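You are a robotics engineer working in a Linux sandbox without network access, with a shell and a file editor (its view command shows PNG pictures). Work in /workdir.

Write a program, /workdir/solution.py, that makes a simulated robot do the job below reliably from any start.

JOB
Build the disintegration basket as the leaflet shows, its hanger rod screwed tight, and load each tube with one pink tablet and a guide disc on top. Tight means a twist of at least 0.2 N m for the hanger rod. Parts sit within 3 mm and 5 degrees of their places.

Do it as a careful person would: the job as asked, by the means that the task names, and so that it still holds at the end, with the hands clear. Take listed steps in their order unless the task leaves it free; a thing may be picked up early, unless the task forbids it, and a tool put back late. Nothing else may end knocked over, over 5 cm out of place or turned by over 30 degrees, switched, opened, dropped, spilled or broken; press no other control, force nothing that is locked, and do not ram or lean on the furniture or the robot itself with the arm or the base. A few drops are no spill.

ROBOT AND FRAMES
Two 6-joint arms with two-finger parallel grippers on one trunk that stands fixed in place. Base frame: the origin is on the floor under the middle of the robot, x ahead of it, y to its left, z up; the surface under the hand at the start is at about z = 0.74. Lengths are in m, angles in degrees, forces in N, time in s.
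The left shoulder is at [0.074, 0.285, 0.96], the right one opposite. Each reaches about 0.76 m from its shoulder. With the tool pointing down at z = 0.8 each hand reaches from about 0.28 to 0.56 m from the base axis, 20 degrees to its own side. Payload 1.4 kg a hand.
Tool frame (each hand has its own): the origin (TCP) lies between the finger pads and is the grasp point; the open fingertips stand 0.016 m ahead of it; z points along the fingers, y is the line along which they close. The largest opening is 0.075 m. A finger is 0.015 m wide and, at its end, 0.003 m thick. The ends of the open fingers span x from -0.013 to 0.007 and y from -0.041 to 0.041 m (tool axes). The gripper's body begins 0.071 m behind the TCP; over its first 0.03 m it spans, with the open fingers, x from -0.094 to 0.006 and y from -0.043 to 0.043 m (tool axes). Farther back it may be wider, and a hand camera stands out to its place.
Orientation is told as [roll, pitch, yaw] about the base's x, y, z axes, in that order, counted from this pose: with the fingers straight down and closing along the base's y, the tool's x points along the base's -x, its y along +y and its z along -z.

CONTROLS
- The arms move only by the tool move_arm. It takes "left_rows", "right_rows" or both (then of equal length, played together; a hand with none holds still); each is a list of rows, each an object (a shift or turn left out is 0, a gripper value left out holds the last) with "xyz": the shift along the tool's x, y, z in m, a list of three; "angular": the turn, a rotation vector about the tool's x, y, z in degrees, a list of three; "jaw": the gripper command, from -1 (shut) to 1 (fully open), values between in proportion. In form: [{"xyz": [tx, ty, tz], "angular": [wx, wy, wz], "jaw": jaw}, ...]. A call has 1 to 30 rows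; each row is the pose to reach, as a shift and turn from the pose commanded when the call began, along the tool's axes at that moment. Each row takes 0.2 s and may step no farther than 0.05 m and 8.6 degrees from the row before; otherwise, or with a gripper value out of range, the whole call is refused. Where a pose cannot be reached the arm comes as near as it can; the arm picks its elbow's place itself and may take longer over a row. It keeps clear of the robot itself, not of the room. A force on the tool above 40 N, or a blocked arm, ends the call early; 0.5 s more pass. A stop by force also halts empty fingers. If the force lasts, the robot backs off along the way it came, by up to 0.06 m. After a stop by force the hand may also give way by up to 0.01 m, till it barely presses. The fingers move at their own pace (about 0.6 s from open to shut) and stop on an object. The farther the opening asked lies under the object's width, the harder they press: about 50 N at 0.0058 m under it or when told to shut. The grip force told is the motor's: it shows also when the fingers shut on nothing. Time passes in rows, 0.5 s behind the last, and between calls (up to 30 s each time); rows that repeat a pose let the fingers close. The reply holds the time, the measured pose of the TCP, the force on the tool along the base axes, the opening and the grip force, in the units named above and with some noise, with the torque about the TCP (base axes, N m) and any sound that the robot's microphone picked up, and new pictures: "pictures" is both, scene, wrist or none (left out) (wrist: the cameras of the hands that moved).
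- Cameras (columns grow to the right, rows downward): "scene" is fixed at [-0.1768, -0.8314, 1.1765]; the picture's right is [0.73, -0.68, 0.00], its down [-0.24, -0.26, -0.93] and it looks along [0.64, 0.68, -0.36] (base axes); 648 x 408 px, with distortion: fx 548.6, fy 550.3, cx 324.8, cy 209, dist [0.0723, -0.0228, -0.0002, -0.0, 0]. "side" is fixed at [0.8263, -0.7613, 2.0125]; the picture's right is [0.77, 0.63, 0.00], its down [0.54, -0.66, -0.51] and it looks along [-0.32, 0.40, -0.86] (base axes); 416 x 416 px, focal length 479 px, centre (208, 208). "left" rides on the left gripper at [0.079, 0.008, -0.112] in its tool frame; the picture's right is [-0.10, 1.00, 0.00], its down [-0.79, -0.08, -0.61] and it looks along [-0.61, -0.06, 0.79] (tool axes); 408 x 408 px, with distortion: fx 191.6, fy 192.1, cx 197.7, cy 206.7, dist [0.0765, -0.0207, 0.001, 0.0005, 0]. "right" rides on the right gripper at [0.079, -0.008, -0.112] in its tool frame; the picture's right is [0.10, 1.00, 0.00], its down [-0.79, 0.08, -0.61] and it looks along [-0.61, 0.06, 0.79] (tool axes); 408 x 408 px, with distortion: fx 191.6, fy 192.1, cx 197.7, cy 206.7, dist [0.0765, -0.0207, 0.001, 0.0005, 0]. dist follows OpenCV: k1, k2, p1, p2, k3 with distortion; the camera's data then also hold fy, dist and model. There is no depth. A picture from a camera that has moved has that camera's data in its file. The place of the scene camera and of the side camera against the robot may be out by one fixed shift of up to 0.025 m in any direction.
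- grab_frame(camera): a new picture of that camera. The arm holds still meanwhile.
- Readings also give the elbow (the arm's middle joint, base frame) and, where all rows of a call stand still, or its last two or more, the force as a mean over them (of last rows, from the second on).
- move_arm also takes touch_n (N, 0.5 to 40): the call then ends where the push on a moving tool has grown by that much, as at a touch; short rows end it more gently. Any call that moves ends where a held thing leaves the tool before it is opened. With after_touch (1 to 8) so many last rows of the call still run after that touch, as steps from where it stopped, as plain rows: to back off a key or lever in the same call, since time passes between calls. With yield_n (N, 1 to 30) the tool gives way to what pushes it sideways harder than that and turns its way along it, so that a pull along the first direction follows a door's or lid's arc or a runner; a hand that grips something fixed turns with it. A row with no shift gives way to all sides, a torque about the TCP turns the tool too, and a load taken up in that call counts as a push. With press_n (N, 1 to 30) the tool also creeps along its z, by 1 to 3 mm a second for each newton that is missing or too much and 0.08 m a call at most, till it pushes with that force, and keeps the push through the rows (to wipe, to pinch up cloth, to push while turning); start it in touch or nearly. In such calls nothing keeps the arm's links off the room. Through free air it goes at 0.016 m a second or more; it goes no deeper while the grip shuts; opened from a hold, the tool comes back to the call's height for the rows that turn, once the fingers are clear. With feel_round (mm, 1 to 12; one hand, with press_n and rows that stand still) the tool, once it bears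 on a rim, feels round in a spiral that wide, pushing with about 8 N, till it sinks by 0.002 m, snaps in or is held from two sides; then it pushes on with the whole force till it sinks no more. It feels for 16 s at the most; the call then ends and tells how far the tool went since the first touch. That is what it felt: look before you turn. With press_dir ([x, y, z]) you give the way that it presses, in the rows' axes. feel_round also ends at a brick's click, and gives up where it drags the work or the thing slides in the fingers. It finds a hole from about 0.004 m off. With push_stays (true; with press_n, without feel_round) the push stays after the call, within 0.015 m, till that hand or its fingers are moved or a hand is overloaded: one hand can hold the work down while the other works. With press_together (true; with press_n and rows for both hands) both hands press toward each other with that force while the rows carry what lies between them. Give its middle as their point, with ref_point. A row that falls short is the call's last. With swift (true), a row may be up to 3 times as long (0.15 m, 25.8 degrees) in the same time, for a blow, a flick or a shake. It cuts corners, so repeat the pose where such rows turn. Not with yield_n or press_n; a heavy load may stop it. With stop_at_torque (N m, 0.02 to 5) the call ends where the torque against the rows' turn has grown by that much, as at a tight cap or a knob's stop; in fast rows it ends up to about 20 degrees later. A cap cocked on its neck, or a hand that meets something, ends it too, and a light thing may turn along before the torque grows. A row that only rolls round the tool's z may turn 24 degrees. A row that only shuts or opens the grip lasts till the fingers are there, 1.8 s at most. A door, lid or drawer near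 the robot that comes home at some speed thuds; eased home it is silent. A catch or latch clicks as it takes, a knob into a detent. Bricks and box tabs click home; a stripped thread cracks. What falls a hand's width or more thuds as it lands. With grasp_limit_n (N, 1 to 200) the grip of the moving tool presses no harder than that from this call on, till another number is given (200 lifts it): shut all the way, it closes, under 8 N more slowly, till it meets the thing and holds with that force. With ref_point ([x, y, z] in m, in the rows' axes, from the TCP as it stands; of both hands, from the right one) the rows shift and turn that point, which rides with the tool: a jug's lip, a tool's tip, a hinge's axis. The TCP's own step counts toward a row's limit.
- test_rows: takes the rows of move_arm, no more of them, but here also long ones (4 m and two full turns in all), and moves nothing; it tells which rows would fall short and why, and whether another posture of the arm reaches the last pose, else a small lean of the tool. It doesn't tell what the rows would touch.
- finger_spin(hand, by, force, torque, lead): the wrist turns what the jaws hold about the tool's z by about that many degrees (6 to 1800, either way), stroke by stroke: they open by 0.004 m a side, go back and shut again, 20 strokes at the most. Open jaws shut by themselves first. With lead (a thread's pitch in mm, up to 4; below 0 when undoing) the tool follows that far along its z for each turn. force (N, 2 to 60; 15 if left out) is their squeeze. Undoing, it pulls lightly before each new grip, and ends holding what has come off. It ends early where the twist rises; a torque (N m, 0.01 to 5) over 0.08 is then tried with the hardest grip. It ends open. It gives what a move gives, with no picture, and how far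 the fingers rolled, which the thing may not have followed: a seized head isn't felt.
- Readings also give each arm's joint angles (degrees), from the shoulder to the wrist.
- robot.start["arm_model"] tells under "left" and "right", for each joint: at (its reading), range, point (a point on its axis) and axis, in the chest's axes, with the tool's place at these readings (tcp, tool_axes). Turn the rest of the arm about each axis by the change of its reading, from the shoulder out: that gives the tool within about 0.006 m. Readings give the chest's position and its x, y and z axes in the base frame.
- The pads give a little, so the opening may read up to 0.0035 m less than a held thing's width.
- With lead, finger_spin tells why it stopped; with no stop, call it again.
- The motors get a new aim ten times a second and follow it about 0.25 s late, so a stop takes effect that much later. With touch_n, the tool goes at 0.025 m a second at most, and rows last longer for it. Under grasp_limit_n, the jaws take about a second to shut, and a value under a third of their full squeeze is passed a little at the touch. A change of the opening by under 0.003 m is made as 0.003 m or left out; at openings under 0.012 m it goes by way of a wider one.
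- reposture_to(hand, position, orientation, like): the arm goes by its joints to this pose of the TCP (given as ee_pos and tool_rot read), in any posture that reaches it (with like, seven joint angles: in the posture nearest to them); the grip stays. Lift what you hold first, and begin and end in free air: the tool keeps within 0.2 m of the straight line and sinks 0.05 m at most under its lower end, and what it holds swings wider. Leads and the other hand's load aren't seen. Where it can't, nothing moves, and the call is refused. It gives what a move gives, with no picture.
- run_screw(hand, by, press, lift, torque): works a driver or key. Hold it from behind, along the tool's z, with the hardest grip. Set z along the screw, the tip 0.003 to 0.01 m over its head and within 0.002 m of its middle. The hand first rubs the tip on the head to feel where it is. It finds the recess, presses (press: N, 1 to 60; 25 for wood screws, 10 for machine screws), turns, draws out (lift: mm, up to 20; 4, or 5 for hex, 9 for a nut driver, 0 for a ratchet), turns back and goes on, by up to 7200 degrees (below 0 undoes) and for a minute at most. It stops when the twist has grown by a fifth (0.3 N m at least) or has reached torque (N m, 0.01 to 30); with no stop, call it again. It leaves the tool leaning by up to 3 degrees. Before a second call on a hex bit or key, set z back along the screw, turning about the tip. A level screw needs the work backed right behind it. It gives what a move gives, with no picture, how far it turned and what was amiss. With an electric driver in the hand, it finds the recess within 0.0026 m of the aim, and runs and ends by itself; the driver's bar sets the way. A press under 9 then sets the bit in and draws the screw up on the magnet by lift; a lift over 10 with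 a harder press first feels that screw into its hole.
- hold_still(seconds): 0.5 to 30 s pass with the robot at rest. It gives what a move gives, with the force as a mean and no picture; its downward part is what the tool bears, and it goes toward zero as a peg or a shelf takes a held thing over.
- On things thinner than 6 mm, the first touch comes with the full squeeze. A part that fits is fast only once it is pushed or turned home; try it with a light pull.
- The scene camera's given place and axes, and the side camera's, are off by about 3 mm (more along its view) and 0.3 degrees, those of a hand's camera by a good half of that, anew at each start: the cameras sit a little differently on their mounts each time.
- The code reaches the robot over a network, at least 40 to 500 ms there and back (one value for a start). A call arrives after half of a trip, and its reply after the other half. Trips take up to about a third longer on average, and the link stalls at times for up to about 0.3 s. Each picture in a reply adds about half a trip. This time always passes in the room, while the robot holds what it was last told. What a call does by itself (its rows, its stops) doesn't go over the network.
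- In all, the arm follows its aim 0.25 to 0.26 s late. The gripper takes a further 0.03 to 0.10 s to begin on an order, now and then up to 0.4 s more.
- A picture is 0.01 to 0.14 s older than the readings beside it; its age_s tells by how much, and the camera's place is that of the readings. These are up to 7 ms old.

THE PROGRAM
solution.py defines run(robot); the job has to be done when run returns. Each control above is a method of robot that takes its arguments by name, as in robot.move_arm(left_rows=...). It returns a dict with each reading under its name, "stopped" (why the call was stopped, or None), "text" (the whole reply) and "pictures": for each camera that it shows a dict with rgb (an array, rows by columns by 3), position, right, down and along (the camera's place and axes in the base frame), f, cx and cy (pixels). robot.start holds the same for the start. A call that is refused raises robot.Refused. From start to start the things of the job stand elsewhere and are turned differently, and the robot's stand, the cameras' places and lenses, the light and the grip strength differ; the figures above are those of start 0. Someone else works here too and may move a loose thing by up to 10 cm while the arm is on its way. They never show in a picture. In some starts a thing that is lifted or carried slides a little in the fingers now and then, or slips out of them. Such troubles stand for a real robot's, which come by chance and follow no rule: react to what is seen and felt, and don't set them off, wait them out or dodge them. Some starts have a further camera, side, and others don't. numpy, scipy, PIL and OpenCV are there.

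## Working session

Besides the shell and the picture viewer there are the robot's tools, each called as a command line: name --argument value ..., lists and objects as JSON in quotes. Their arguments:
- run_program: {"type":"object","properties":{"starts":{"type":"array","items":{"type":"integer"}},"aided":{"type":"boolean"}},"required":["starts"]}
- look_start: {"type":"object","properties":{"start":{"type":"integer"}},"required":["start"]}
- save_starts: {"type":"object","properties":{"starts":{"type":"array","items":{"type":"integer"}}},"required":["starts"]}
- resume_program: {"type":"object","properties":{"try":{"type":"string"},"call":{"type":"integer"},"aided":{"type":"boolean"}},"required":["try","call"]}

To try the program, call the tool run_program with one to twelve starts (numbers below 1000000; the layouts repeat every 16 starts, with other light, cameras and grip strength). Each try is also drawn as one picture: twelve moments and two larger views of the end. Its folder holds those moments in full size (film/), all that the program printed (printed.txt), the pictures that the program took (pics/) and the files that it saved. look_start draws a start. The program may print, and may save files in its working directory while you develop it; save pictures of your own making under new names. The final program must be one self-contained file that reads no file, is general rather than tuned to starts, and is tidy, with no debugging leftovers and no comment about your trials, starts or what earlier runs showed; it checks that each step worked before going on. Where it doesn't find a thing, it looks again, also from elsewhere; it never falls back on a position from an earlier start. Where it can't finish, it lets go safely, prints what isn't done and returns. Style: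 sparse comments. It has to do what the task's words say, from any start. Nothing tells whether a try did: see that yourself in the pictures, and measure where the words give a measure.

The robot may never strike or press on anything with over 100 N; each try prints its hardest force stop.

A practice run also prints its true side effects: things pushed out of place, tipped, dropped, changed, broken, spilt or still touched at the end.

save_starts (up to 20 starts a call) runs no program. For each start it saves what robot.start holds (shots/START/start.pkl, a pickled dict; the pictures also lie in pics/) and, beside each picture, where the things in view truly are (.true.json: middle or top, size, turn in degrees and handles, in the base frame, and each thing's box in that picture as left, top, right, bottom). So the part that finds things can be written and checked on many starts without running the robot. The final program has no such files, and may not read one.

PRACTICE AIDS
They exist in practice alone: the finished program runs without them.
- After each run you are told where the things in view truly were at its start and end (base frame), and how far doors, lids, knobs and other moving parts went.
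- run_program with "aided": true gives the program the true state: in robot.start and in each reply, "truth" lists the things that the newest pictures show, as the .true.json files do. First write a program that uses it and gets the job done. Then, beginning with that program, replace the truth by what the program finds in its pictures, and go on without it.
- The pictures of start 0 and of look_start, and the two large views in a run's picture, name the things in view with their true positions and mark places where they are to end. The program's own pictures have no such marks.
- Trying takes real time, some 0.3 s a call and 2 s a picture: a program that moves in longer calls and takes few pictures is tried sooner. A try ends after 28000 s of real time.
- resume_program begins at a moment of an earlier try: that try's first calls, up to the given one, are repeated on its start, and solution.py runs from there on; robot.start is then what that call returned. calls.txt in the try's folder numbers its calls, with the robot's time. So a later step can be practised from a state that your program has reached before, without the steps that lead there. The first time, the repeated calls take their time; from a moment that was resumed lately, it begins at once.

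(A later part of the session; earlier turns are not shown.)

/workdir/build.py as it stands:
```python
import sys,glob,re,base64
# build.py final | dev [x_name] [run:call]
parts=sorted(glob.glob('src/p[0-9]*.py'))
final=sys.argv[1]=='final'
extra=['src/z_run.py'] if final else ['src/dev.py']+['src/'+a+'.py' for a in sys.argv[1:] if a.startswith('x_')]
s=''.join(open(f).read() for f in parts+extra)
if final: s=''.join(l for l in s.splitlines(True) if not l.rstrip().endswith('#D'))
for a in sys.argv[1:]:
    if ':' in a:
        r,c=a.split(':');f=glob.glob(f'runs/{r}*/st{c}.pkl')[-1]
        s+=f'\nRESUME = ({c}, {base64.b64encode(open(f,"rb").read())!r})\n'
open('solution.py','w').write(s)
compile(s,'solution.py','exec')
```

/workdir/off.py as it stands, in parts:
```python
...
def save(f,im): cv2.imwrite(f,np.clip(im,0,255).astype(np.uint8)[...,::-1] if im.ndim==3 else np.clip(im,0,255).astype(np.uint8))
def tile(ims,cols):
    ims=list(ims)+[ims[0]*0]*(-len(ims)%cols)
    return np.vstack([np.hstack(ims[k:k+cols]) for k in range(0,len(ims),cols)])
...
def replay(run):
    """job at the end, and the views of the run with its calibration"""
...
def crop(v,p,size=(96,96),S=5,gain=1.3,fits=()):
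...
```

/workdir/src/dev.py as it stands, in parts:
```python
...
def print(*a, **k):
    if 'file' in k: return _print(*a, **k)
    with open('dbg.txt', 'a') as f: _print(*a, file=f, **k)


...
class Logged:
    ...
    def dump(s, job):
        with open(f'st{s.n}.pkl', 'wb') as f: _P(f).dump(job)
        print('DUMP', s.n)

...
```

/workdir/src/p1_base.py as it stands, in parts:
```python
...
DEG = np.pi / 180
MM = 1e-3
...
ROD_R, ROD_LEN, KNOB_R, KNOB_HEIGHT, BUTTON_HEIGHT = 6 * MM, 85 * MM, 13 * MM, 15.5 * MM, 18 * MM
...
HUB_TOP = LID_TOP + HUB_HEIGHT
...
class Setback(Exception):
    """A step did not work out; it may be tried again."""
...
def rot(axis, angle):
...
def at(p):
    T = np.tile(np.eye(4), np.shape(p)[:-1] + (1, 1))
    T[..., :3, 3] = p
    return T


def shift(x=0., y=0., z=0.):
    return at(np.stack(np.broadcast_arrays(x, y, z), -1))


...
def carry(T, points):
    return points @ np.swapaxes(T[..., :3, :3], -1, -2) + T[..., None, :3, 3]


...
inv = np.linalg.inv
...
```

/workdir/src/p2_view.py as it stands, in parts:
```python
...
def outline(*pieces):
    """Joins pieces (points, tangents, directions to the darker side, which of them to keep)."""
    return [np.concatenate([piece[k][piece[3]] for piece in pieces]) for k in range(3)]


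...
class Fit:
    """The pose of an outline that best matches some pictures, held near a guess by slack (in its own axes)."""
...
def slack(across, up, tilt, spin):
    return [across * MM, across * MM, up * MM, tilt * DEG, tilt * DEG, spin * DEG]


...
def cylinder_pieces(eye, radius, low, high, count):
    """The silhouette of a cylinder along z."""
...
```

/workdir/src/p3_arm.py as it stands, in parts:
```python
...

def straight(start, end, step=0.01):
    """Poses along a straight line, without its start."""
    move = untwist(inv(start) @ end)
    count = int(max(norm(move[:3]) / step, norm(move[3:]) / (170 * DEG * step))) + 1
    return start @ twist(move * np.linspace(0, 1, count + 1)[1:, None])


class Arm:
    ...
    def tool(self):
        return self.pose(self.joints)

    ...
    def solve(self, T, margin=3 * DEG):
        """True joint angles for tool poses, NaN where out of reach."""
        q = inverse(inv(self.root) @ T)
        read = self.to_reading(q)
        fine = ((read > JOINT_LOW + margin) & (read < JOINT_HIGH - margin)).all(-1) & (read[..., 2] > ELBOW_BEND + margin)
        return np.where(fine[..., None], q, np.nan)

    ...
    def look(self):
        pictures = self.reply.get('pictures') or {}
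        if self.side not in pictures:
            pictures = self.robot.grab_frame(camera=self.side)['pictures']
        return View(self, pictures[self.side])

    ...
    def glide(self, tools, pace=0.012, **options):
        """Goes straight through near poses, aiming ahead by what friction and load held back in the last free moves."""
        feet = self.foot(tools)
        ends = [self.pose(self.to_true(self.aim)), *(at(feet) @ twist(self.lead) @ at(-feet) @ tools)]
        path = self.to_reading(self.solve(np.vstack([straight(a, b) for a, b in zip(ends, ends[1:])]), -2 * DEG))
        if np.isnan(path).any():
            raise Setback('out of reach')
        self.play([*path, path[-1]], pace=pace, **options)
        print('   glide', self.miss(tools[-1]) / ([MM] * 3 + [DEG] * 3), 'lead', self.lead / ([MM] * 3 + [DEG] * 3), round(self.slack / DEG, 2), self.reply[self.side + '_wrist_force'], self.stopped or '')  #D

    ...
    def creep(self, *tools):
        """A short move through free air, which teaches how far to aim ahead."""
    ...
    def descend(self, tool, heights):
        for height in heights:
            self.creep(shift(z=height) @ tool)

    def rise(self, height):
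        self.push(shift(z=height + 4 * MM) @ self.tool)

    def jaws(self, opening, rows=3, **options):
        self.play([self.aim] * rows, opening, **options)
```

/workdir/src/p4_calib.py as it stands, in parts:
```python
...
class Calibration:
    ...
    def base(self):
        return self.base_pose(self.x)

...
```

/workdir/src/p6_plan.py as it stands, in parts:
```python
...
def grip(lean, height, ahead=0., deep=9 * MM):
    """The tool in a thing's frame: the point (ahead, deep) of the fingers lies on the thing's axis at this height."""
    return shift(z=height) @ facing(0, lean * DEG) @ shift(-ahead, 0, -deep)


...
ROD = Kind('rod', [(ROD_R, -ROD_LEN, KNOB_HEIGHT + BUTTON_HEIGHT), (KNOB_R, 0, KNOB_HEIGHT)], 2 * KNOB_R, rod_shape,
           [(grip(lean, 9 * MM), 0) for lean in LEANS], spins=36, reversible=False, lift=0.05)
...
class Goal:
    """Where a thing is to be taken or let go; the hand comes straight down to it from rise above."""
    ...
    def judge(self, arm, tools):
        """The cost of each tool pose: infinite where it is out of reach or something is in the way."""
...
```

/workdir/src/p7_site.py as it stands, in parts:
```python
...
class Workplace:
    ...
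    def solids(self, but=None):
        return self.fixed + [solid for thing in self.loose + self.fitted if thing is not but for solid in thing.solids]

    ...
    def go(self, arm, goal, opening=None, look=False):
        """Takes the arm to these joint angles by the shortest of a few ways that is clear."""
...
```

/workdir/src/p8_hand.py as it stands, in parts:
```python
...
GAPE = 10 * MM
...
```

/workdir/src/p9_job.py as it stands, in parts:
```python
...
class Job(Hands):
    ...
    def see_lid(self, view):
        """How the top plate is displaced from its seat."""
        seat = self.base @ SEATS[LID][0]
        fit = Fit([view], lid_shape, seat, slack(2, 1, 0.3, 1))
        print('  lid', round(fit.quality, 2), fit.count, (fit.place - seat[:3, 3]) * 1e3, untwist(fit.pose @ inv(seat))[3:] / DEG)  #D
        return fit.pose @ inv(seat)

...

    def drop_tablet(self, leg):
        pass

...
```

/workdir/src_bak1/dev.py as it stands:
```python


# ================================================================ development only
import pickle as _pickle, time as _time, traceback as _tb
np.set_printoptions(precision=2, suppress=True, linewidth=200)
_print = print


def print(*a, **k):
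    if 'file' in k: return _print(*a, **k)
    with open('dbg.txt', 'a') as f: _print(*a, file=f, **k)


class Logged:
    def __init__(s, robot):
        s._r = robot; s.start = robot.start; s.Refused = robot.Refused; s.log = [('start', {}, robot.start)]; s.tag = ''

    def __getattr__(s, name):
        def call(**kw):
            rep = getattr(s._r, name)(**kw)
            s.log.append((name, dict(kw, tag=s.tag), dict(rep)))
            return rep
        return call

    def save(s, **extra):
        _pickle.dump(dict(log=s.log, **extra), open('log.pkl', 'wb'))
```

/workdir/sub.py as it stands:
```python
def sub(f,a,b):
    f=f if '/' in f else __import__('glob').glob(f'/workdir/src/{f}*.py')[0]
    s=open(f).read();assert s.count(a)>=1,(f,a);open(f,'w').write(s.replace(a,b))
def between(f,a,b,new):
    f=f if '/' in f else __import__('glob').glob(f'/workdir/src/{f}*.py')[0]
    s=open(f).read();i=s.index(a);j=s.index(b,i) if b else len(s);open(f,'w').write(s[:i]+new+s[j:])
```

```bash
cd /workdir; cat runs/016_start33/dbg.txt | cut -c1-170; cat > t23.py <<'E'
exec(open('off.py').read())
job,V,d=replay('016')
arm=job.arms[1]
ims=[]
low=[v for v in V if v.tag=='low'][0]
T=low.tool@arm.hold
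for v in V:
    ims.append(crop(v,carry(T if v.tag in('side','low') else job.base@shift(z=HUB_TOP),np.array([[0,0,-.035 if v.tag in('side','low') else -.01]]))[0],(120,190),4,1.2,[(rod_shape,T)] if v.tag=='side' else []))
save('v/a.png',tile(ims,4))
E
python3 t23.py
```

```text
[-18.75  -8.14 143.55 -13.71  36.99  19.74]
[-44.54 -16.35 151.22 -19.5   -8.38  -4.62]
  load 0.83 105 [-0.23 -0.02  0.29] [-0.03  0.21  0.02]
  lid 0.81 166 [ 1.09 -0.86  0.18] [-0.15  0.02  0.28]
   glide [-0.65  0.28 -3.45 -1.04  1.57 -0.4 ] lead [2.98 5.96 6.12 0.   0.   0.  ] 0.3 [2.0, 2.5, -0.4] 
   glide [-0.49  0.14 -0.33 -0.3   0.36 -0.09] lead [ 4.6   4.23  8.7   0.78 -1.18  0.3 ] 0.14 [2.3, 2.6, -0.9] 
   glide [ 0.03  0.74  0.87 -0.17  0.21  0.06] lead [ 5.47  3.45  8.95  0.78 -1.18  0.3 ] 0.09 [1.0, 0.9, 0.5] 
  enter [0. 0. 0.] [ 0.03  0.74 -7.13]
   glide [-0.64  0.05  1.78 -0.17  0.21 -0.04] lead [ 5.47  3.45  8.95  0.78 -1.18  0.3 ] 0.09 [1.7, 1.1, -1.4] 
65 [-0.34  0.12 66.77]
   glide [-0.06  0.26  4.99  0.04 -0.14  0.06] lead [ 5.47  3.45  8.95  0.78 -1.18  0.3 ] 0.04 [-2.0, -1.7, -0.1] 
50 [-0.28  0.07 54.99]
   glide [ 0.11  0.43  5.78  0.17 -0.28  0.08] lead [ 5.47  3.45  8.95  0.78 -1.18  0.3 ] 0.02 [1.0, 1.2, -0.7] 
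35 [-0.32  0.07 40.78]
   glide [ 0.61  0.9   6.65  0.23 -0.35  0.16] lead [ 5.47  3.45  8.95  0.78 -1.18  0.3 ] 0.04 [-0.9, 0.2, 0.7] 
25 [ 0.07  0.47 31.65]
   glide [ 0.49  0.77  6.73  0.23 -0.35  0.17] lead [ 5.47  3.45  8.95  0.78 -1.18  0.3 ] 0.03 [0.0, -0.3, -0.1] 
18 [-0.03  0.36 24.73]
   glide [ 0.72  0.9   6.91  0.23 -0.35  0.16] lead [ 5.47  3.45  8.95  0.78 -1.18  0.3 ] 0.04 [0.5, 0.9, -0.3] 
14 [ 0.2   0.5  20.91]
   glide [ 0.68  0.7   5.67  0.1  -0.2   0.16] lead [ 5.47  3.45  8.95  0.78 -1.18  0.3 ] 0.04 [-0.8, -0.8, -0.3] 
10 [ 0.38  0.51 15.68]
   glide [ 0.97  0.89  5.85  0.1  -0.2   0.16] lead [ 5.47  3.45  8.95  0.78 -1.18  0.3 ] 0.04 [-1.2, 0.5, -0.3] 
6 [ 0.67  0.71 11.86]
   glide [ 1.42  1.25  6.85  0.16 -0.27  0.15] lead [ 5.47  3.45  8.95  0.78 -1.18  0.3 ] 0.04 [-0.1, 1.1, 0.1] 
2 [1.02 0.98 8.85]
   glide [ 1.07  0.95 10.15  0.16 -0.27  0.13] lead [ 5.47  3.45  8.95  0.78 -1.18  0.3 ] 0.07 [1.0, 0.7, 1.5] 
-2 [0.67 0.68 8.15]
DUMP 272
   glide [ 4.6   3.53  4.36  0.41 -0.57  0.06] lead [ 5.47  3.45  8.95  0.78 -1.18  0.3 ] 0.04 [-0.8, 0.3, -0.4] 
  lid 0.81 160 [-0.12 -0.23 -0.27] [-0.1   0.05 -0.  ]
rod 0.3918918918918919 [  1.01   0.42   9.32  13.32  -7.62 526.93]
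DUMP 275
```

View /workdir/v/a.png

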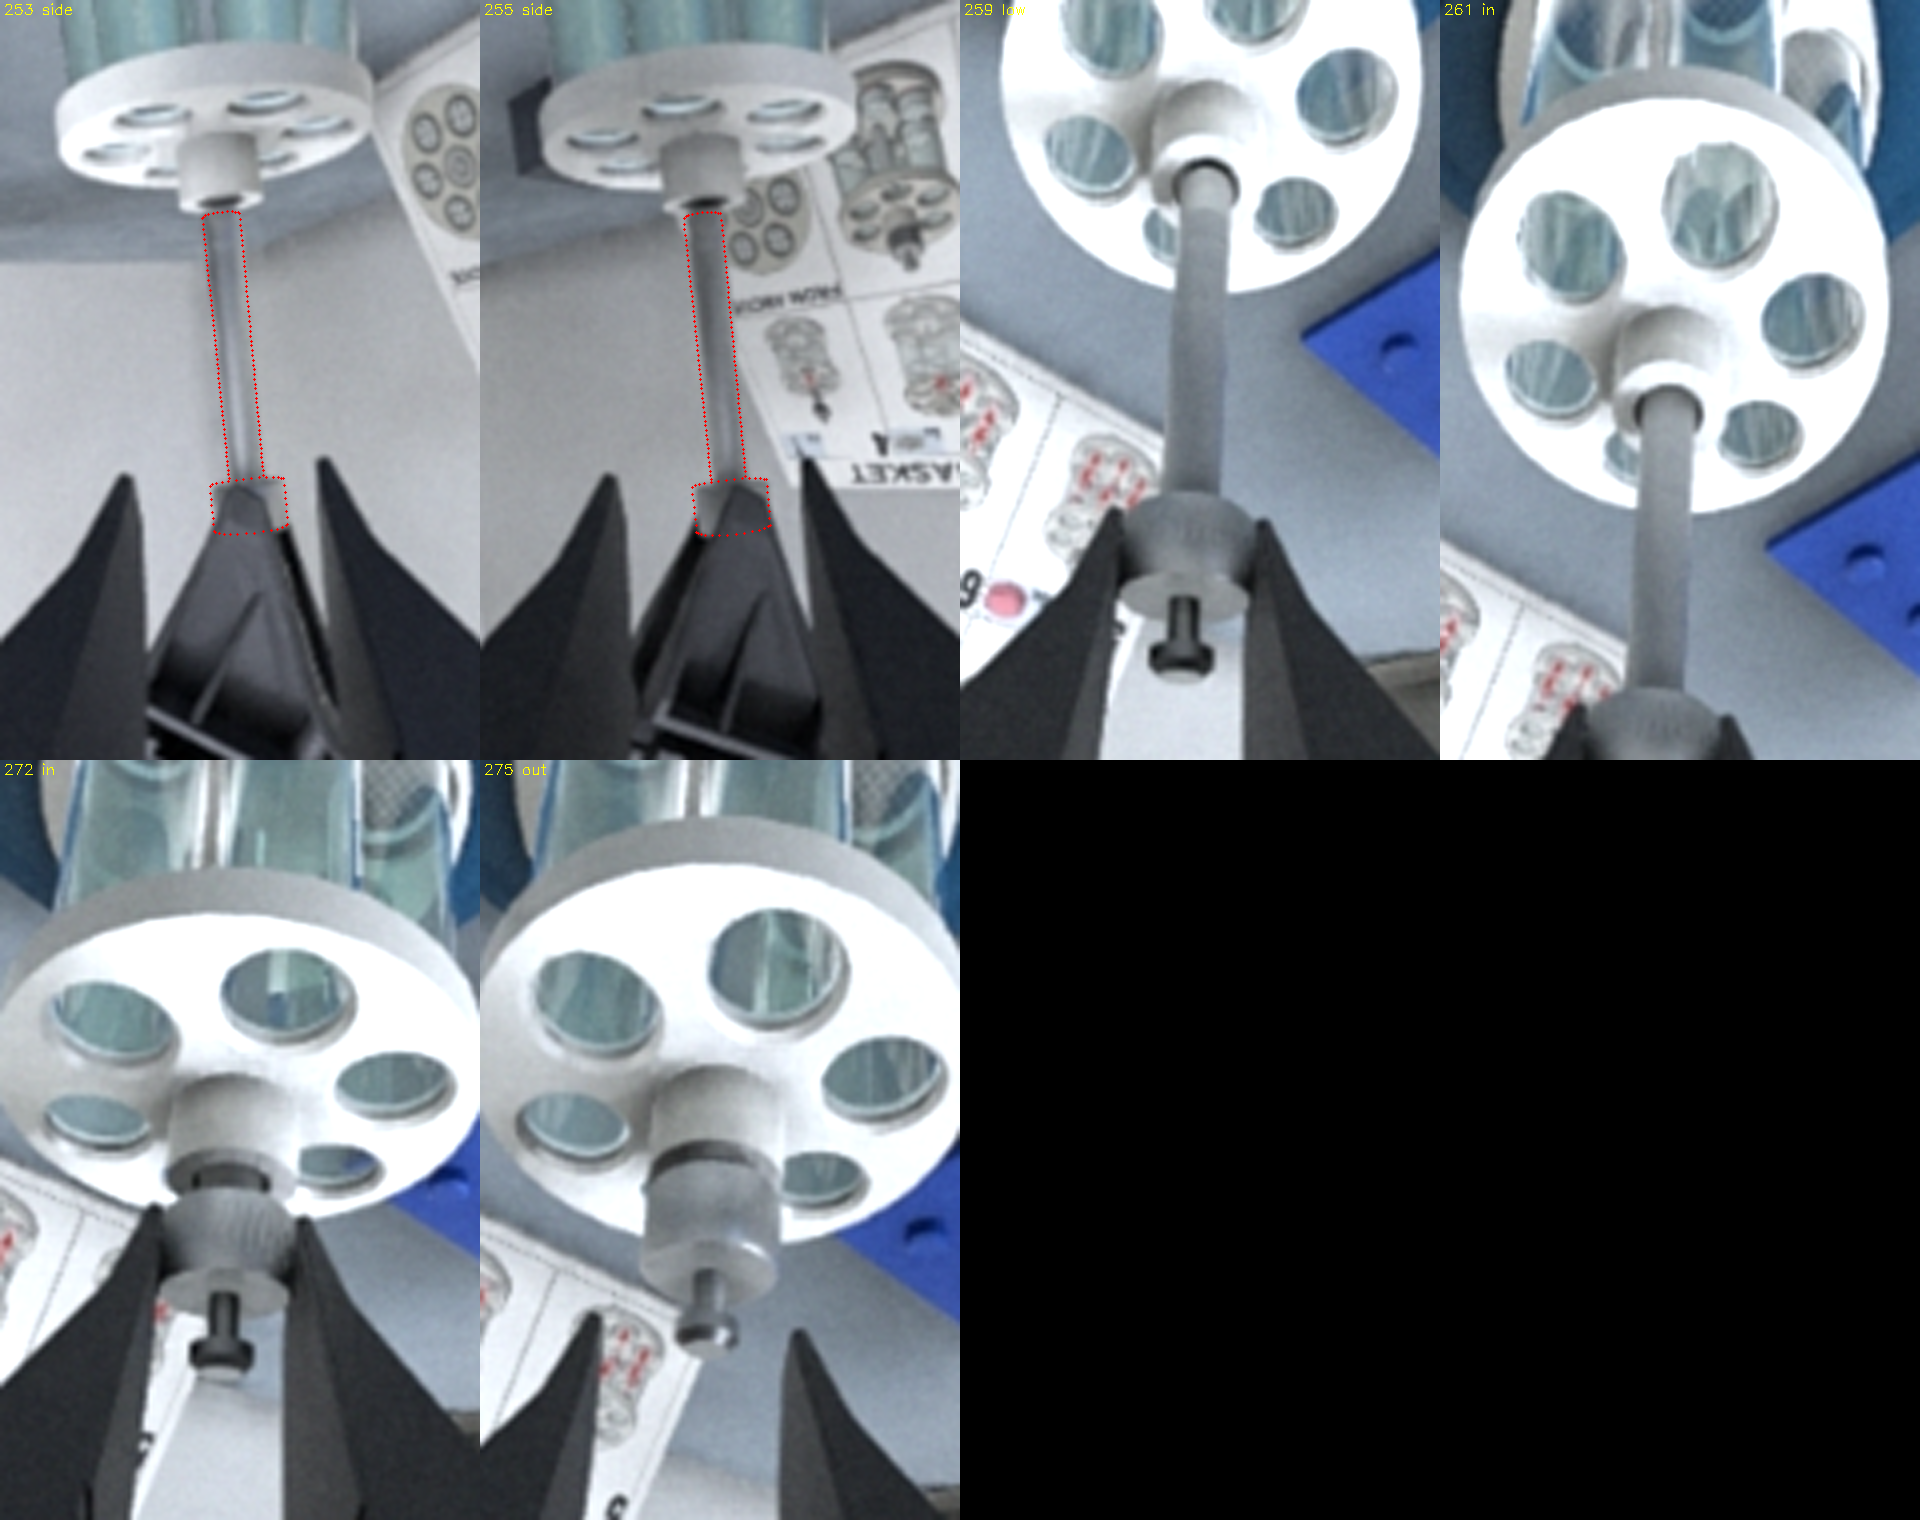

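```bash
cd /workdir; python3 - <<'E'
from sub import *
sub('p3',"np.vstack([straight(a, b) for a, b","np.vstack([straight(a, b, 0.85 * pace) for a, b")
sub('p3',"def straight(start, end, step=0.01):","def straight(start, end, step):")
sub('p9',"    def drop_tablet(",'''    def plan_stroke(self):
        """The arm and the grips, about the knob's underside, of the best quarter turn clockwise."""
        knob = Goal(ROD, at(self.base[:3, 3]) @ shift(z=HUB_TOP), self.solids(self.fitted[-1]), 0.04, GAPE)
        strokes = []
        for arm, lean in itertools.product(self.arms, range(10, 55, 5)):
            grips = rot(Z, np.arange(150, -150, -5) * DEG) @ grip(lean, 10.5 * MM)
            costs = knob.judge(arm, knob.pose @ grips) + lean / 30
            strokes += [(costs[k:k + 19].max(), arm, grips[k:k + 19]) for k in range(len(grips) - 18)]
        cost, arm, grips = min(strokes, key=lambda stroke: stroke[0])
        if cost == np.inf:
            raise Setback('the knob cannot be turned')
        return arm, grips

    def drop_tablet(''')
E
cat > src/x_4.py <<'E'


def knob_height(job, v):
    hub = job.see_lid(v) @ job.base @ shift(z=HUB_TOP)
    shape = lambda eye: {'relief': outline(*cylinder_pieces(eye, KNOB_R, 0, KNOB_HEIGHT, 40))}
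    fs = [Fit([v], shape, hub @ shift(z=z * MM), slack(.3, 1.5, .1, .01), (2, 1.5)) for z in range(0, 12, 2)]
    f = max(fs, key=lambda f: f.count)
    print('   knob', [(f.count, round(float((inv(hub) @ f.pose)[2, 3] * 1e3), 1)) for f in fs])
    return (inv(hub) @ f.pose)[2, 3]


def main(job):
    robot = job.robot
    arm, grips = job.plan_stroke()
    print(arm.side, np.arccos(-grips[0, 2, 2]) / DEG, arm.solve(at(job.base[:3, 3]) @ shift(z=HUB_TOP) @ grips[[0, -1]]) / DEG)
    hub = at(job.base[:3, 3]) @ shift(z=HUB_TOP)
    job.active.rise(.02)
    robot.tag = 'knob'
    v = job.go(arm, arm.solve(shift(z=.04) @ hub @ grips[0]), ROD.width + GAPE, look=True)
    h = knob_height(job, v)
    hub = at(job.see_lid(v)[:3] @ hub[:, 3])
    tool = shift(z=h) @ hub @ grips[0]
    arm.descend(tool, (.02, .008, .002, 0))
    for k in range(14):
        tools = shift(z=h) @ hub @ grips
        arm.jaws(0, 4, grasp_limit_n=12)
        t0 = arm.reply[arm.side + '_torque']
        arm.glide(shift(z=-.002) @ tools[1:], pace=.035, stop_at_torque=.25)
        print('STROKE', k, arm.opening, arm.reply[arm.side + '_finger_force'], t0, arm.reply[arm.side + '_torque'], [key + str(arm.reply[key]) for key in arm.reply if not key.startswith(('left_', 'right_', 'chest', 'truth', 'text', 'pict', 'time', 'left j', 'right j'))])
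        stopped = arm.stopped
        arm.jaws(ROD.width + GAPE, 3)
        if stopped: break
        arm.glide(tools[::-1], pace=.035)
        arm.creep(tools[0])
        h = knob_height(job, arm.look())
        robot.dump(job)
E
python3 build.py dev x_4 016:275
```

```text
(no output)
```

resume_program --try "016_start33" --call 275 --aided true

```text
start 33: the program ran to its end; ended at 804 s after 90 calls; force stops 0; side effects: none; picture: runs/017_start33/film.png
truly, at the start (base frame, m): basket tube middle [0.637, 0.297, 0.779], turned 123.0 degrees; pink test tablet middle [0.325, 0.004, 0.743], turned 130.0 degrees; guide disc middle [0.389, -0.171, 0.759], turned -77.0 degrees; basket tube middle [0.428, 0.116, 0.779], turned 140.0 degrees; pink test tablet middle [0.528, -0.242, 0.743], turned 159.0 degrees; guide disc middle [0.399, -0.216, 0.759], turned -77.0 degrees; basket tube middle [0.596, -0.061, 0.779], turned 158.0 degrees; pink test tablet middle [0.503, -0.126, 0.743], turned 41.0 degrees; guide disc middle [0.41, -0.261, 0.759], turned -77.0 degrees; basket tube middle [0.52, 0.389, 0.779], turned 62.0 degrees; pink test tablet middle [0.373, -0.252, 0.749], turned -6.0 degrees; guide disc middle [0.42, -0.306, 0.759], turned -77.0 degrees; basket tube middle [0.276, 0.033, 0.779], turned -45.0 degrees; pink test tablet middle [0.266, -0.331, 0.743], turned -142.0 degrees; guide disc middle [0.43, -0.351, 0.759], turned -77.0 degrees; basket tube middle [0.5, 0.103, 0.779], turned -65.0 degrees
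truly, at the end (base frame, m): basket tube middle [0.424, -0.026, 0.799], turned 63.0 degrees; pink test tablet middle [0.325, 0.004, 0.743], turned 130.0 degrees; guide disc middle [0.389, -0.171, 0.759], turned -77.0 degrees; basket tube middle [0.477, 0.006, 0.799], turned 130.0 degrees; guide disc middle [0.399, -0.216, 0.759], turned -77.0 degrees; basket tube middle [0.424, 0.005, 0.799], turned 168.0 degrees; guide disc middle [0.41, -0.261, 0.759], turned -77.0 degrees; basket tube middle [0.45, 0.021, 0.799], turned 21.0 degrees; guide disc middle [0.42, -0.306, 0.759], turned -77.0 degrees; basket tube middle [0.477, -0.026, 0.799], turned -25.0 degrees; guide disc middle [0.43, -0.351, 0.759], turned -77.0 degrees; basket tube middle [0.451, -0.041, 0.799], turned -65.0 degrees; guide disc middle [0.44, -0.395, 0.759], turned -77.0 degrees; top plate middle [0.45, -0.01, 0.845], turned 150.0 degrees; hanger rod middle [0.45, -0.01, 0.83], turned 127.0 degrees; basket foot middle [0.45, -0.01, 0.765], turned -90.0 degrees
```

```bash
cd /workdir; cat runs/017_start33/dbg.txt | cut -c1-230
```

```text
right 14.999999999999995 [[ 36.39  48.52  58.9   61.8  -10.63 -42.55]
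 [ 36.88  48.8   58.37  62.67  10.54  45.95]]
   glide [ 5.    3.44  5.76  0.43 -0.83  0.07] lead [ 5.47  3.45  8.95  0.78 -1.18  0.3 ] 0.1 [1.8, 0.3, 0.2] 
  go right 3 -0.0014 [442. -13. 916.] [ 36.  49.  49.  71. -11. -43.]
  lid 0.66 138 [ 0.6  -0.79  0.02] [-0.08 -0.08 -0.3 ]
   knob [(40, 1.2), (40, 1.5), (41, 4.3), (36, 4.9), (25, 7.8), (24, 10.4)]
  lid 0.66 138 [ 0.6  -0.79  0.02] [-0.08 -0.08 -0.3 ]
   glide [ 0.81 -0.55  0.09 -0.53  0.08 -0.23] lead [ 1.09 -2.07  2.83  0.   -0.    0.  ] 0.0 [4.3, 4.3, 1.4] 
   glide [-0.17 -0.05  2.01 -0.21  0.23 -0.18] lead [-0.64 -0.12  2.76  0.   -0.    0.  ] 0.0 [-2.9, -1.7, -1.9] 
   glide [ 0.17 -0.1   1.6  -0.22  0.14 -0.19] lead [-0.52 -0.08  1.25  0.   -0.    0.  ] 0.09 [0.6, 0.4, -0.2] 
   glide [ 0.43  0.07  1.19 -0.22  0.14 -0.22] lead [-0.64 -0.01  0.05  0.   -0.    0.  ] 0.12 [1.4, 2.2, 0.8] 
   glide [ 1.53 -1.82  3.44  0.44 -0.15  0.31] lead [-0.96 -0.06 -0.84  0.   -0.    0.  ] 0.3 [4.3, 5.2, 3.7] 
STROKE 0 0.0251 16.0 [0.0, -0.05, 0.02] [-0.16, 0.1, 0.01] ['stoppedNone']
   glide [-1.09  1.49  0.79  0.04 -0.1  -0.36] lead [-0.96 -0.06 -0.84  0.   -0.    0.  ] 0.0 [4.1, 4.2, 1.8] 
   glide [-1.09  1.39  0.39  0.04 -0.1  -0.36] lead [-0.96 -0.06 -0.84  0.   -0.    0.  ] 0.0 [1.6, 0.6, 0.8] 
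  lid 0.65 119 [ 0.1  -0.78 -0.18] [ 0.03 -0.07 -0.05]
   knob [(37, 1.1), (38, 1.4), (36, 4.2), (35, 5.1), (27, 7.2), (24, 9.8)]
DUMP 287
   glide [ 1.05 -0.53  5.05  0.46  0.04  0.31] lead [-0.15 -1.1  -1.13  0.    0.    0.  ] 0.3 [-2.4, -2.6, 0.5] 
STROKE 1 0.0251 11.7 [0.0, -0.02, -0.01] [0.01, 0.01, 0.05] ['stoppedNone']
   glide [-0.19  0.77  1.01 -0.07 -0.18 -0.38] lead [-0.15 -1.1  -1.13  0.    0.    0.  ] 0.0 [-2.6, -1.5, -0.3] 
   glide [-0.19  0.78  1.11 -0.07 -0.18 -0.38] lead [-0.15 -1.1  -1.13  0.    0.    0.  ] 0.0 [-2.1, -0.9, -0.9] 
  lid 0.64 115 [ 0.06 -0.31 -0.56] [-0.02 -0.02  0.13]
   knob [(40, 1.1), (41, 1.3), (40, 4.0), (36, 4.8), (23, 7.3), (23, 10.1)]
DUMP 293
   glide [ 0.64 -0.96  1.22  0.45 -0.05  0.41] lead [-0.01 -1.68 -1.97  0.    0.    0.  ] 0.3 [-1.4, -0.6, 0.9] 
STROKE 2 0.0248 15.6 [-0.04, -0.02, -0.01] [-0.05, 0.04, 0.04] ['stoppedNone']
   glide [ 1.   -0.33  0.47  0.09 -0.49 -0.36] lead [-0.01 -1.68 -1.97  0.    0.    0.  ] 0.0 [-1.0, -0.3, -0.2] 
   glide [ 0.94 -0.38  0.47  0.09 -0.49 -0.37] lead [-0.01 -1.68 -1.97  0.    0.    0.  ] 0.01 [-0.4, 0.0, -0.3] 
  lid 0.65 117 [ 0.13 -0.55 -0.32] [-0.04 -0.   -0.02]
   knob [(43, 1.0), (42, 1.2), (42, 4.1), (37, 4.6), (24, 8.2), (25, 9.9)]
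DUMP 299
   glide [-0.74 -0.34  3.01  0.45 -0.06  0.11] lead [-1.81  0.1  -2.32  0.    0.    0.  ] 0.3 [-1.6, -1.4, 1.0] 
STROKE 3 0.0248 15.8 [-0.07, 0.0, 0.02] [-0.03, 0.1, 0.06] ['stoppedNone']
   glide [-1.38  1.75 -0.65  0.04 -0.09 -0.16] lead [-1.81  0.1  -2.32  0.    0.    0.  ] 0.0 [-2.7, -0.9, -0.8] 
   glide [-1.2   1.63 -0.65  0.03 -0.19 -0.2 ] lead [-1.81  0.1  -2.32  0.    0.    0.  ] 0.02 [-1.7, -0.9, -0.5] 
  lid 0.67 120 [ 0.12 -0.59 -0.61] [ 0.05 -0.02 -0.1 ]
   knob [(42, 1.0), (43, 1.2), (42, 4.1), (39, 4.5), (22, 7.9), (24, 9.7)]
DUMP 305
   glide [ 1.1   0.06 -0.22  0.38  0.16  0.19] lead [-0.84 -1.21 -1.83  0.    0.    0.  ] 0.19 [0.0, -0.3, 0.5] 
STROKE 4 0.0251 15.7 [-0.09, 0.08, 0.01] [-0.02, -0.02, 0.05] ['stoppedNone']
   glide [-0.79  0.06 -0.22  0.12 -0.3  -0.11] lead [-0.84 -1.21 -1.83  0.    0.    0.  ] 0.0 [-2.0, -0.6, -0.9] 
   glide [-0.79  0.06 -0.12  0.12 -0.3  -0.11] lead [-0.84 -1.21 -1.83  0.    0.    0.  ] 0.0 [-0.5, -0.9, 0.0] 
  lid 0.68 121 [ 0.03 -0.18 -0.43] [ 0.09 -0.   -0.18]
   knob [(43, 1.1), (41, 1.4), (43, 3.7), (39, 4.5), (27, 7.8), (29, 9.4)]
DUMP 311
   glide [-0.04 -1.14  2.31  0.41  0.35  0.18] lead [-0.25 -1.26 -1.74  0.    0.    0.  ] 0.3 [-4.3, -3.5, 1.0] 
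STROKE 5 0.0248 15.4 [-0.04, 0.09, 0.0] [0.02, -0.06, 0.1] ['stoppedNone']
   glide [ 1.2   0.17  1.54 -0.18 -0.25 -0.21] lead [-0.25 -1.26 -1.74  0.    0.    0.  ] 0.0 [4.5, 3.3, 1.5] 
   glide [ 1.01  0.27  1.25 -0.16 -0.16 -0.18] lead [-0.25 -1.26 -1.74  0.    0.    0.  ] 0.0 [-1.0, 0.0, 0.3] 
  lid 0.67 121 [-0.4  -0.26 -0.48] [ 0.04 -0.08 -0.4 ]
   knob [(38, 1.1), (38, 1.3), (35, 3.8), (24, 4.9), (17, 8.0), (17, 9.3)]
DUMP 317
   glide [-0.25 -0.96 -0.02  0.59  0.23  0.23] lead [-1.   -1.46 -2.67  0.    0.    0.  ] 0.3 [-1.2, -1.2, 0.3] 
STROKE 6 0.0251 15.8 [-0.04, 0.0, -0.01] [-0.08, 0.13, 0.06] ['stoppedNone']
   glide [ 0.01 -0.33 -0.16 -0.07 -0.18 -0.38] lead [-1.   -1.46 -2.67  0.    0.    0.  ] 0.0 [-2.3, -2.1, -1.7] 
   glide [ 0.01 -0.33 -0.16 -0.07 -0.18 -0.38] lead [-1.   -1.46 -2.67  0.    0.    0.  ] 0.0 [-3.0, -1.0, -0.4] 
  lid 0.66 117 [-0.36 -0.38 -0.53] [-0.01 -0.03 -0.14]
   knob [(43, 0.9), (34, 1.6), (39, 3.3), (32, 4.5), (22, 7.9), (21, 9.3)]
DUMP 323
   glide [-0.64 -0.75  0.71  0.32  0.36  0.15] lead [-1.01 -1.21 -2.55  0.    0.    0.  ] 0.3 [-3.3, -2.3, -0.4] 
STROKE 7 0.0251 15.6 [-0.02, -0.06, 0.01] [0.03, -0.04, 0.04] ['stoppedNone']
   glide [-1.49  0.17  0.68 -0.08 -0.27 -0.31] lead [-1.01 -1.21 -2.55  0.    0.    0.  ] 0.0 [-3.2, -2.2, -0.2] 
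   glide [-1.49  0.07  0.78 -0.08 -0.27 -0.31] lead [-1.01 -1.21 -2.55  0.    0.    0.  ] 0.0 [-2.4, -2.1, -0.2] 
  lid 0.64 114 [ 0.13 -0.61 -0.55] [ 0.05 -0.05 -0.27]
   knob [(40, 1.0), (44, 1.3), (36, 3.3), (29, 5.8), (21, 8.0), (21, 9.9)]
DUMP 329
   glide [ 0.65 -0.69  0.28  0.41  0.35  0.24] lead [ 0.1  -1.27 -3.14  0.    0.    0.  ] 0.14 [-10.6, -7.4, 0.8] 
STROKE 8 0.0251 11.3 [-0.05, 0.1, 0.03] [0.01, -0.19, -0.05] ['stoppedNone']
   glide [ 0.11  1.14 -1.57  0.13 -0.2  -0.08] lead [ 0.1  -1.27 -3.14  0.    0.    0.  ] 0.0 [-1.1, -1.1, -1.1] 
   glide [ 0.61  0.25 -2.05  0.15 -0.1  -0.16] lead [ 0.1  -1.27 -3.14  0.    0.    0.  ] 0.0 [0.3, 0.8, 0.1] 
  lid 0.69 122 [ 0.14 -0.57 -0.45] [ 0.03 -0.08 -0.34]
   knob [(39, 1.0), (45, 1.6), (35, 3.4), (21, 5.9), (25, 7.9), (19, 9.7)]
DUMP 335
   glide [-0.44  0.13 -0.85  0.49  0.24  0.31] lead [-0.35 -1.45 -1.6   0.    0.    0.  ] 0.3 [-4.9, -4.2, 0.1] 
STROKE 9 0.0248 15.5 [0.02, -0.11, -0.03] [-0.09, 0.16, 0.08] ['stoppedNone']
   glide [ 0.11  0.17  1.01  0.11 -0.39 -0.23] lead [-0.35 -1.45 -1.6   0.    0.    0.  ] 0.0 [-5.2, -3.9, -1.5] 
   glide [ 0.11  0.17  1.21  0.11 -0.39 -0.23] lead [-0.35 -1.45 -1.6   0.    0.    0.  ] 0.0 [-1.6, -1.2, -0.8] 
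  lid 0.64 115 [ 0.21 -0.59 -0.57] [ 0.01  0.01 -0.13]
   knob [(45, 0.9), (46, 1.1), (33, 3.2), (27, 5.4), (20, 8.4), (26, 10.9)]
DUMP 341
   glide [ 1.24 -1.75  2.72  0.45 -0.05  0.21] lead [-0.43 -1.58 -2.51  0.    0.    0.  ] 0.3 [-0.1, 0.9, 1.3] 
STROKE 10 0.0248 16.2 [0.01, -0.06, -0.01] [-0.06, -0.03, 0.03] ['stoppedNone']
   glide [ 0.01  0.36  0.17  0.12 -0.3  -0.31] lead [-0.43 -1.58 -2.51  0.    0.    0.  ] 0.0 [-3.2, -0.1, -1.2] 
   glide [ 0.11  0.26  0.17  0.12 -0.3  -0.31] lead [-0.43 -1.58 -2.51  0.    0.    0.  ] 0.0 [-2.3, -1.0, -0.4] 
  lid 0.65 117 [ 0.13 -0.86 -0.44] [-0.02  0.03 -0.09]
   knob [(47, 0.8), (49, 1.1), (32, 3.2), (26, 5.2), (21, 7.9), (27, 10.1)]
DUMP 347
   glide [ 0.65 -1.65  1.17  0.52  0.44  0.2 ] lead [-0.51 -1.78 -2.63  0.    0.    0.  ] 0.3 [-3.0, -2.3, -0.1] 
STROKE 11 0.0248 15.8 [-0.03, -0.07, -0.02] [0.07, -0.04, 0.05] ['stoppedNone']
   glide [ 0.7   0.76  0.4   0.12 -0.29 -0.11] lead [-0.51 -1.78 -2.63  0.    0.    0.  ] 0.0 [-2.4, -1.4, -0.6] 
   glide [ 0.7   0.76  0.4   0.12 -0.29 -0.11] lead [-0.51 -1.78 -2.63  0.    0.    0.  ] 0.0 [-2.6, -0.7, -0.1] 
  lid 0.65 117 [ 0.21 -0.67 -0.56] [ 0.03 -0.04 -0.11]
   knob [(43, 0.6), (43, 0.8), (35, 3.1), (26, 4.8), (21, 7.5), (23, 10.4)]
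DUMP 353
   glide [ 0.84 -1.16  2.06  0.56  0.03  0.24] lead [-1.04 -2.35 -2.93  0.    0.    0.  ] 0.3 [3.7, 3.3, 2.7] 
STROKE 12 0.0251 11.5 [-0.02, 0.04, 0.02] [-0.06, -0.03, 0.09] ['stoppedNone']
   glide [ 0.31 -0.04 -0.39 -0.08 -0.27 -0.21] lead [-1.04 -2.35 -2.93  0.    0.    0.  ] 0.0 [-3.4, -2.4, -0.8] 
   glide [ 0.31 -0.04 -0.39  0.02 -0.28 -0.21] lead [-1.04 -2.35 -2.93  0.    0.    0.  ] 0.0 [-2.0, -1.7, -0.7] 
  lid 0.66 116 [-0.12 -0.73 -0.39] [ 0.05 -0.07 -0.28]
   knob [(45, 0.7), (46, 0.8), (33, 3.2), (23, 5.2), (24, 7.6), (24, 10.2)]
DUMP 359
   glide [ 0.54 -1.56  1.15  0.69  0.21  0.26] lead [-1.27 -2.32 -2.64  0.    0.    0.  ] 0.3 [-2.6, -2.2, -0.1] 
STROKE 13 0.0251 11.3 [-0.08, 0.12, -0.04] [-0.05, 0.09, 0.06] ['stoppedNone']
   glide [-0.49 -0.73  0.92  0.15 -0.11 -0.16] lead [-1.27 -2.32 -2.64  0.    0.    0.  ] 0.0 [2.6, 1.2, 2.0] 
   glide [-0.55 -0.78  0.82  0.15 -0.11 -0.16] lead [-1.27 -2.32 -2.64  0.    0.    0.  ] 0.01 [-0.9, -1.0, -0.7] 
  lid 0.67 121 [ 0.14 -0.67 -0.57] [-0.05  0.01 -0.24]
   knob [(46, 0.6), (46, 0.8), (32, 2.9), (25, 5.0), (20, 7.8), (28, 10.0)]
DUMP 365
DUMP 365
```

```bash
cd /workdir; cat > t23.py <<'E'
exec(open('off.py').read())
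job,V,d=replay('017')
ims=[]
for v in V[1::2]+V[-1:]:
    ims.append(crop(v,carry(job.base@shift(z=HUB_TOP),np.array([[0,0,.005]]))[0],(60,80),8,1.2))
save('v/a.png',tile(ims,4))
for n,kw,rep in d['log']:
    for t in rep.get('truth',[]):
        if 'rod' in t['name'] or 'plate' in t['name'] or 'foot' in t['name']: print(rep.get('time'),t)
E
python3 t23.py | cut -c1-250 | tail -30
```

```text
779.7 {'name': 'top plate', 'centre': [0.45, -0.01, 0.845], 'size': [0.096, 0.096, 0.025], 'yaw': 150.0, 'tilt': 0, 'foot_top_z': [0.832, 0.857]}
779.7 {'name': 'hanger rod', 'centre': [0.45, -0.01, 0.83], 'size': [0.026, 0.026, 0.118], 'yaw': -143.0, 'tilt': 0, 'foot_top_z': [0.771, 0.889]}
779.7 {'name': 'basket foot', 'centre': [0.45, -0.01, 0.765], 'size': [0.096, 0.096, 0.03], 'yaw': -90.0, 'tilt': 0, 'foot_top_z': [0.75, 0.78]}
784.6 {'name': 'top plate', 'centre': [0.45, -0.01, 0.845], 'size': [0.096, 0.096, 0.025], 'yaw': 150.0, 'tilt': 0, 'foot_top_z': [0.832, 0.857]}
784.6 {'name': 'hanger rod', 'centre': [0.45, -0.01, 0.83], 'size': [0.026, 0.026, 0.118], 'yaw': -143.0, 'tilt': 0, 'foot_top_z': [0.771, 0.889]}
784.6 {'name': 'basket foot', 'centre': [0.45, -0.01, 0.765], 'size': [0.096, 0.096, 0.03], 'yaw': -90.0, 'tilt': 0, 'foot_top_z': [0.75, 0.78]}
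786.0 {'name': 'top plate', 'centre': [0.45, -0.01, 0.845], 'size': [0.096, 0.096, 0.025], 'yaw': 150.0, 'tilt': 0, 'foot_top_z': [0.832, 0.857]}
786.0 {'name': 'hanger rod', 'centre': [0.45, -0.01, 0.83], 'size': [0.026, 0.026, 0.118], 'yaw': -143.0, 'tilt': 0, 'foot_top_z': [0.771, 0.889]}
786.0 {'name': 'basket foot', 'centre': [0.45, -0.01, 0.765], 'size': [0.096, 0.096, 0.03], 'yaw': -90.0, 'tilt': 0, 'foot_top_z': [0.75, 0.78]}
None {'name': 'top plate', 'centre': [0.45, -0.01, 0.845], 'size': [0.096, 0.096, 0.025], 'yaw': 150.0, 'tilt': 0, 'foot_top_z': [0.832, 0.857]}
None {'name': 'hanger rod', 'centre': [0.45, -0.01, 0.83], 'size': [0.026, 0.026, 0.118], 'yaw': -143.0, 'tilt': 0, 'foot_top_z': [0.771, 0.889]}
None {'name': 'basket foot', 'centre': [0.45, -0.01, 0.765], 'size': [0.096, 0.096, 0.03], 'yaw': -90.0, 'tilt': 0, 'foot_top_z': [0.75, 0.78]}
789.2 {'name': 'top plate', 'centre': [0.45, -0.01, 0.845], 'size': [0.096, 0.096, 0.025], 'yaw': 150.0, 'tilt': 0, 'foot_top_z': [0.832, 0.857]}
789.2 {'name': 'hanger rod', 'centre': [0.45, -0.01, 0.83], 'size': [0.026, 0.026, 0.118], 'yaw': -143.0, 'tilt': 0, 'foot_top_z': [0.771, 0.889]}
789.2 {'name': 'basket foot', 'centre': [0.45, -0.01, 0.765], 'size': [0.096, 0.096, 0.03], 'yaw': -90.0, 'tilt': 0, 'foot_top_z': [0.75, 0.78]}
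794.7 {'name': 'top plate', 'centre': [0.451, -0.011, 0.845], 'size': [0.096, 0.096, 0.025], 'yaw': 150.0, 'tilt': 1, 'foot_top_z': [0.832, 0.859]}
794.7 {'name': 'hanger rod', 'centre': [0.451, -0.011, 0.83], 'size': [0.026, 0.026, 0.118], 'yaw': 127.0, 'tilt': 1, 'foot_top_z': [0.771, 0.889]}
794.7 {'name': 'basket foot', 'centre': [0.45, -0.01, 0.765], 'size': [0.096, 0.096, 0.03], 'yaw': -90.0, 'tilt': 1, 'foot_top_z': [0.749, 0.781]}
796.5 {'name': 'top plate', 'centre': [0.45, -0.01, 0.845], 'size': [0.096, 0.096, 0.025], 'yaw': 150.0, 'tilt': 0, 'foot_top_z': [0.832, 0.857]}
796.5 {'name': 'hanger rod', 'centre': [0.45, -0.01, 0.83], 'size': [0.026, 0.026, 0.118], 'yaw': 127.0, 'tilt': 0, 'foot_top_z': [0.771, 0.889]}
796.5 {'name': 'basket foot', 'centre': [0.45, -0.01, 0.765], 'size': [0.096, 0.096, 0.03], 'yaw': -90.0, 'tilt': 0, 'foot_top_z': [0.75, 0.78]}
801.4 {'name': 'top plate', 'centre': [0.45, -0.01, 0.845], 'size': [0.096, 0.096, 0.025], 'yaw': 150.0, 'tilt': 0, 'foot_top_z': [0.832, 0.857]}
801.4 {'name': 'hanger rod', 'centre': [0.45, -0.01, 0.83], 'size': [0.026, 0.026, 0.118], 'yaw': 127.0, 'tilt': 0, 'foot_top_z': [0.771, 0.889]}
801.4 {'name': 'basket foot', 'centre': [0.45, -0.01, 0.765], 'size': [0.096, 0.096, 0.03], 'yaw': -90.0, 'tilt': 0, 'foot_top_z': [0.75, 0.78]}
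802.8 {'name': 'top plate', 'centre': [0.45, -0.01, 0.845], 'size': [0.096, 0.096, 0.025], 'yaw': 150.0, 'tilt': 0, 'foot_top_z': [0.832, 0.857]}
802.8 {'name': 'hanger rod', 'centre': [0.45, -0.01, 0.83], 'size': [0.026, 0.026, 0.118], 'yaw': 127.0, 'tilt': 0, 'foot_top_z': [0.771, 0.889]}
802.8 {'name': 'basket foot', 'centre': [0.45, -0.01, 0.765], 'size': [0.096, 0.096, 0.03], 'yaw': -90.0, 'tilt': 0, 'foot_top_z': [0.75, 0.78]}
None {'name': 'top plate', 'centre': [0.45, -0.01, 0.845], 'size': [0.096, 0.096, 0.025], 'yaw': 150.0, 'tilt': 0, 'foot_top_z': [0.832, 0.857]}
None {'name': 'hanger rod', 'centre': [0.45, -0.01, 0.83], 'size': [0.026, 0.026, 0.118], 'yaw': 127.0, 'tilt': 0, 'foot_top_z': [0.771, 0.889]}
None {'name': 'basket foot', 'centre': [0.45, -0.01, 0.765], 'size': [0.096, 0.096, 0.03], 'yaw': -90.0, 'tilt': 0, 'foot_top_z': [0.75, 0.78]}
```

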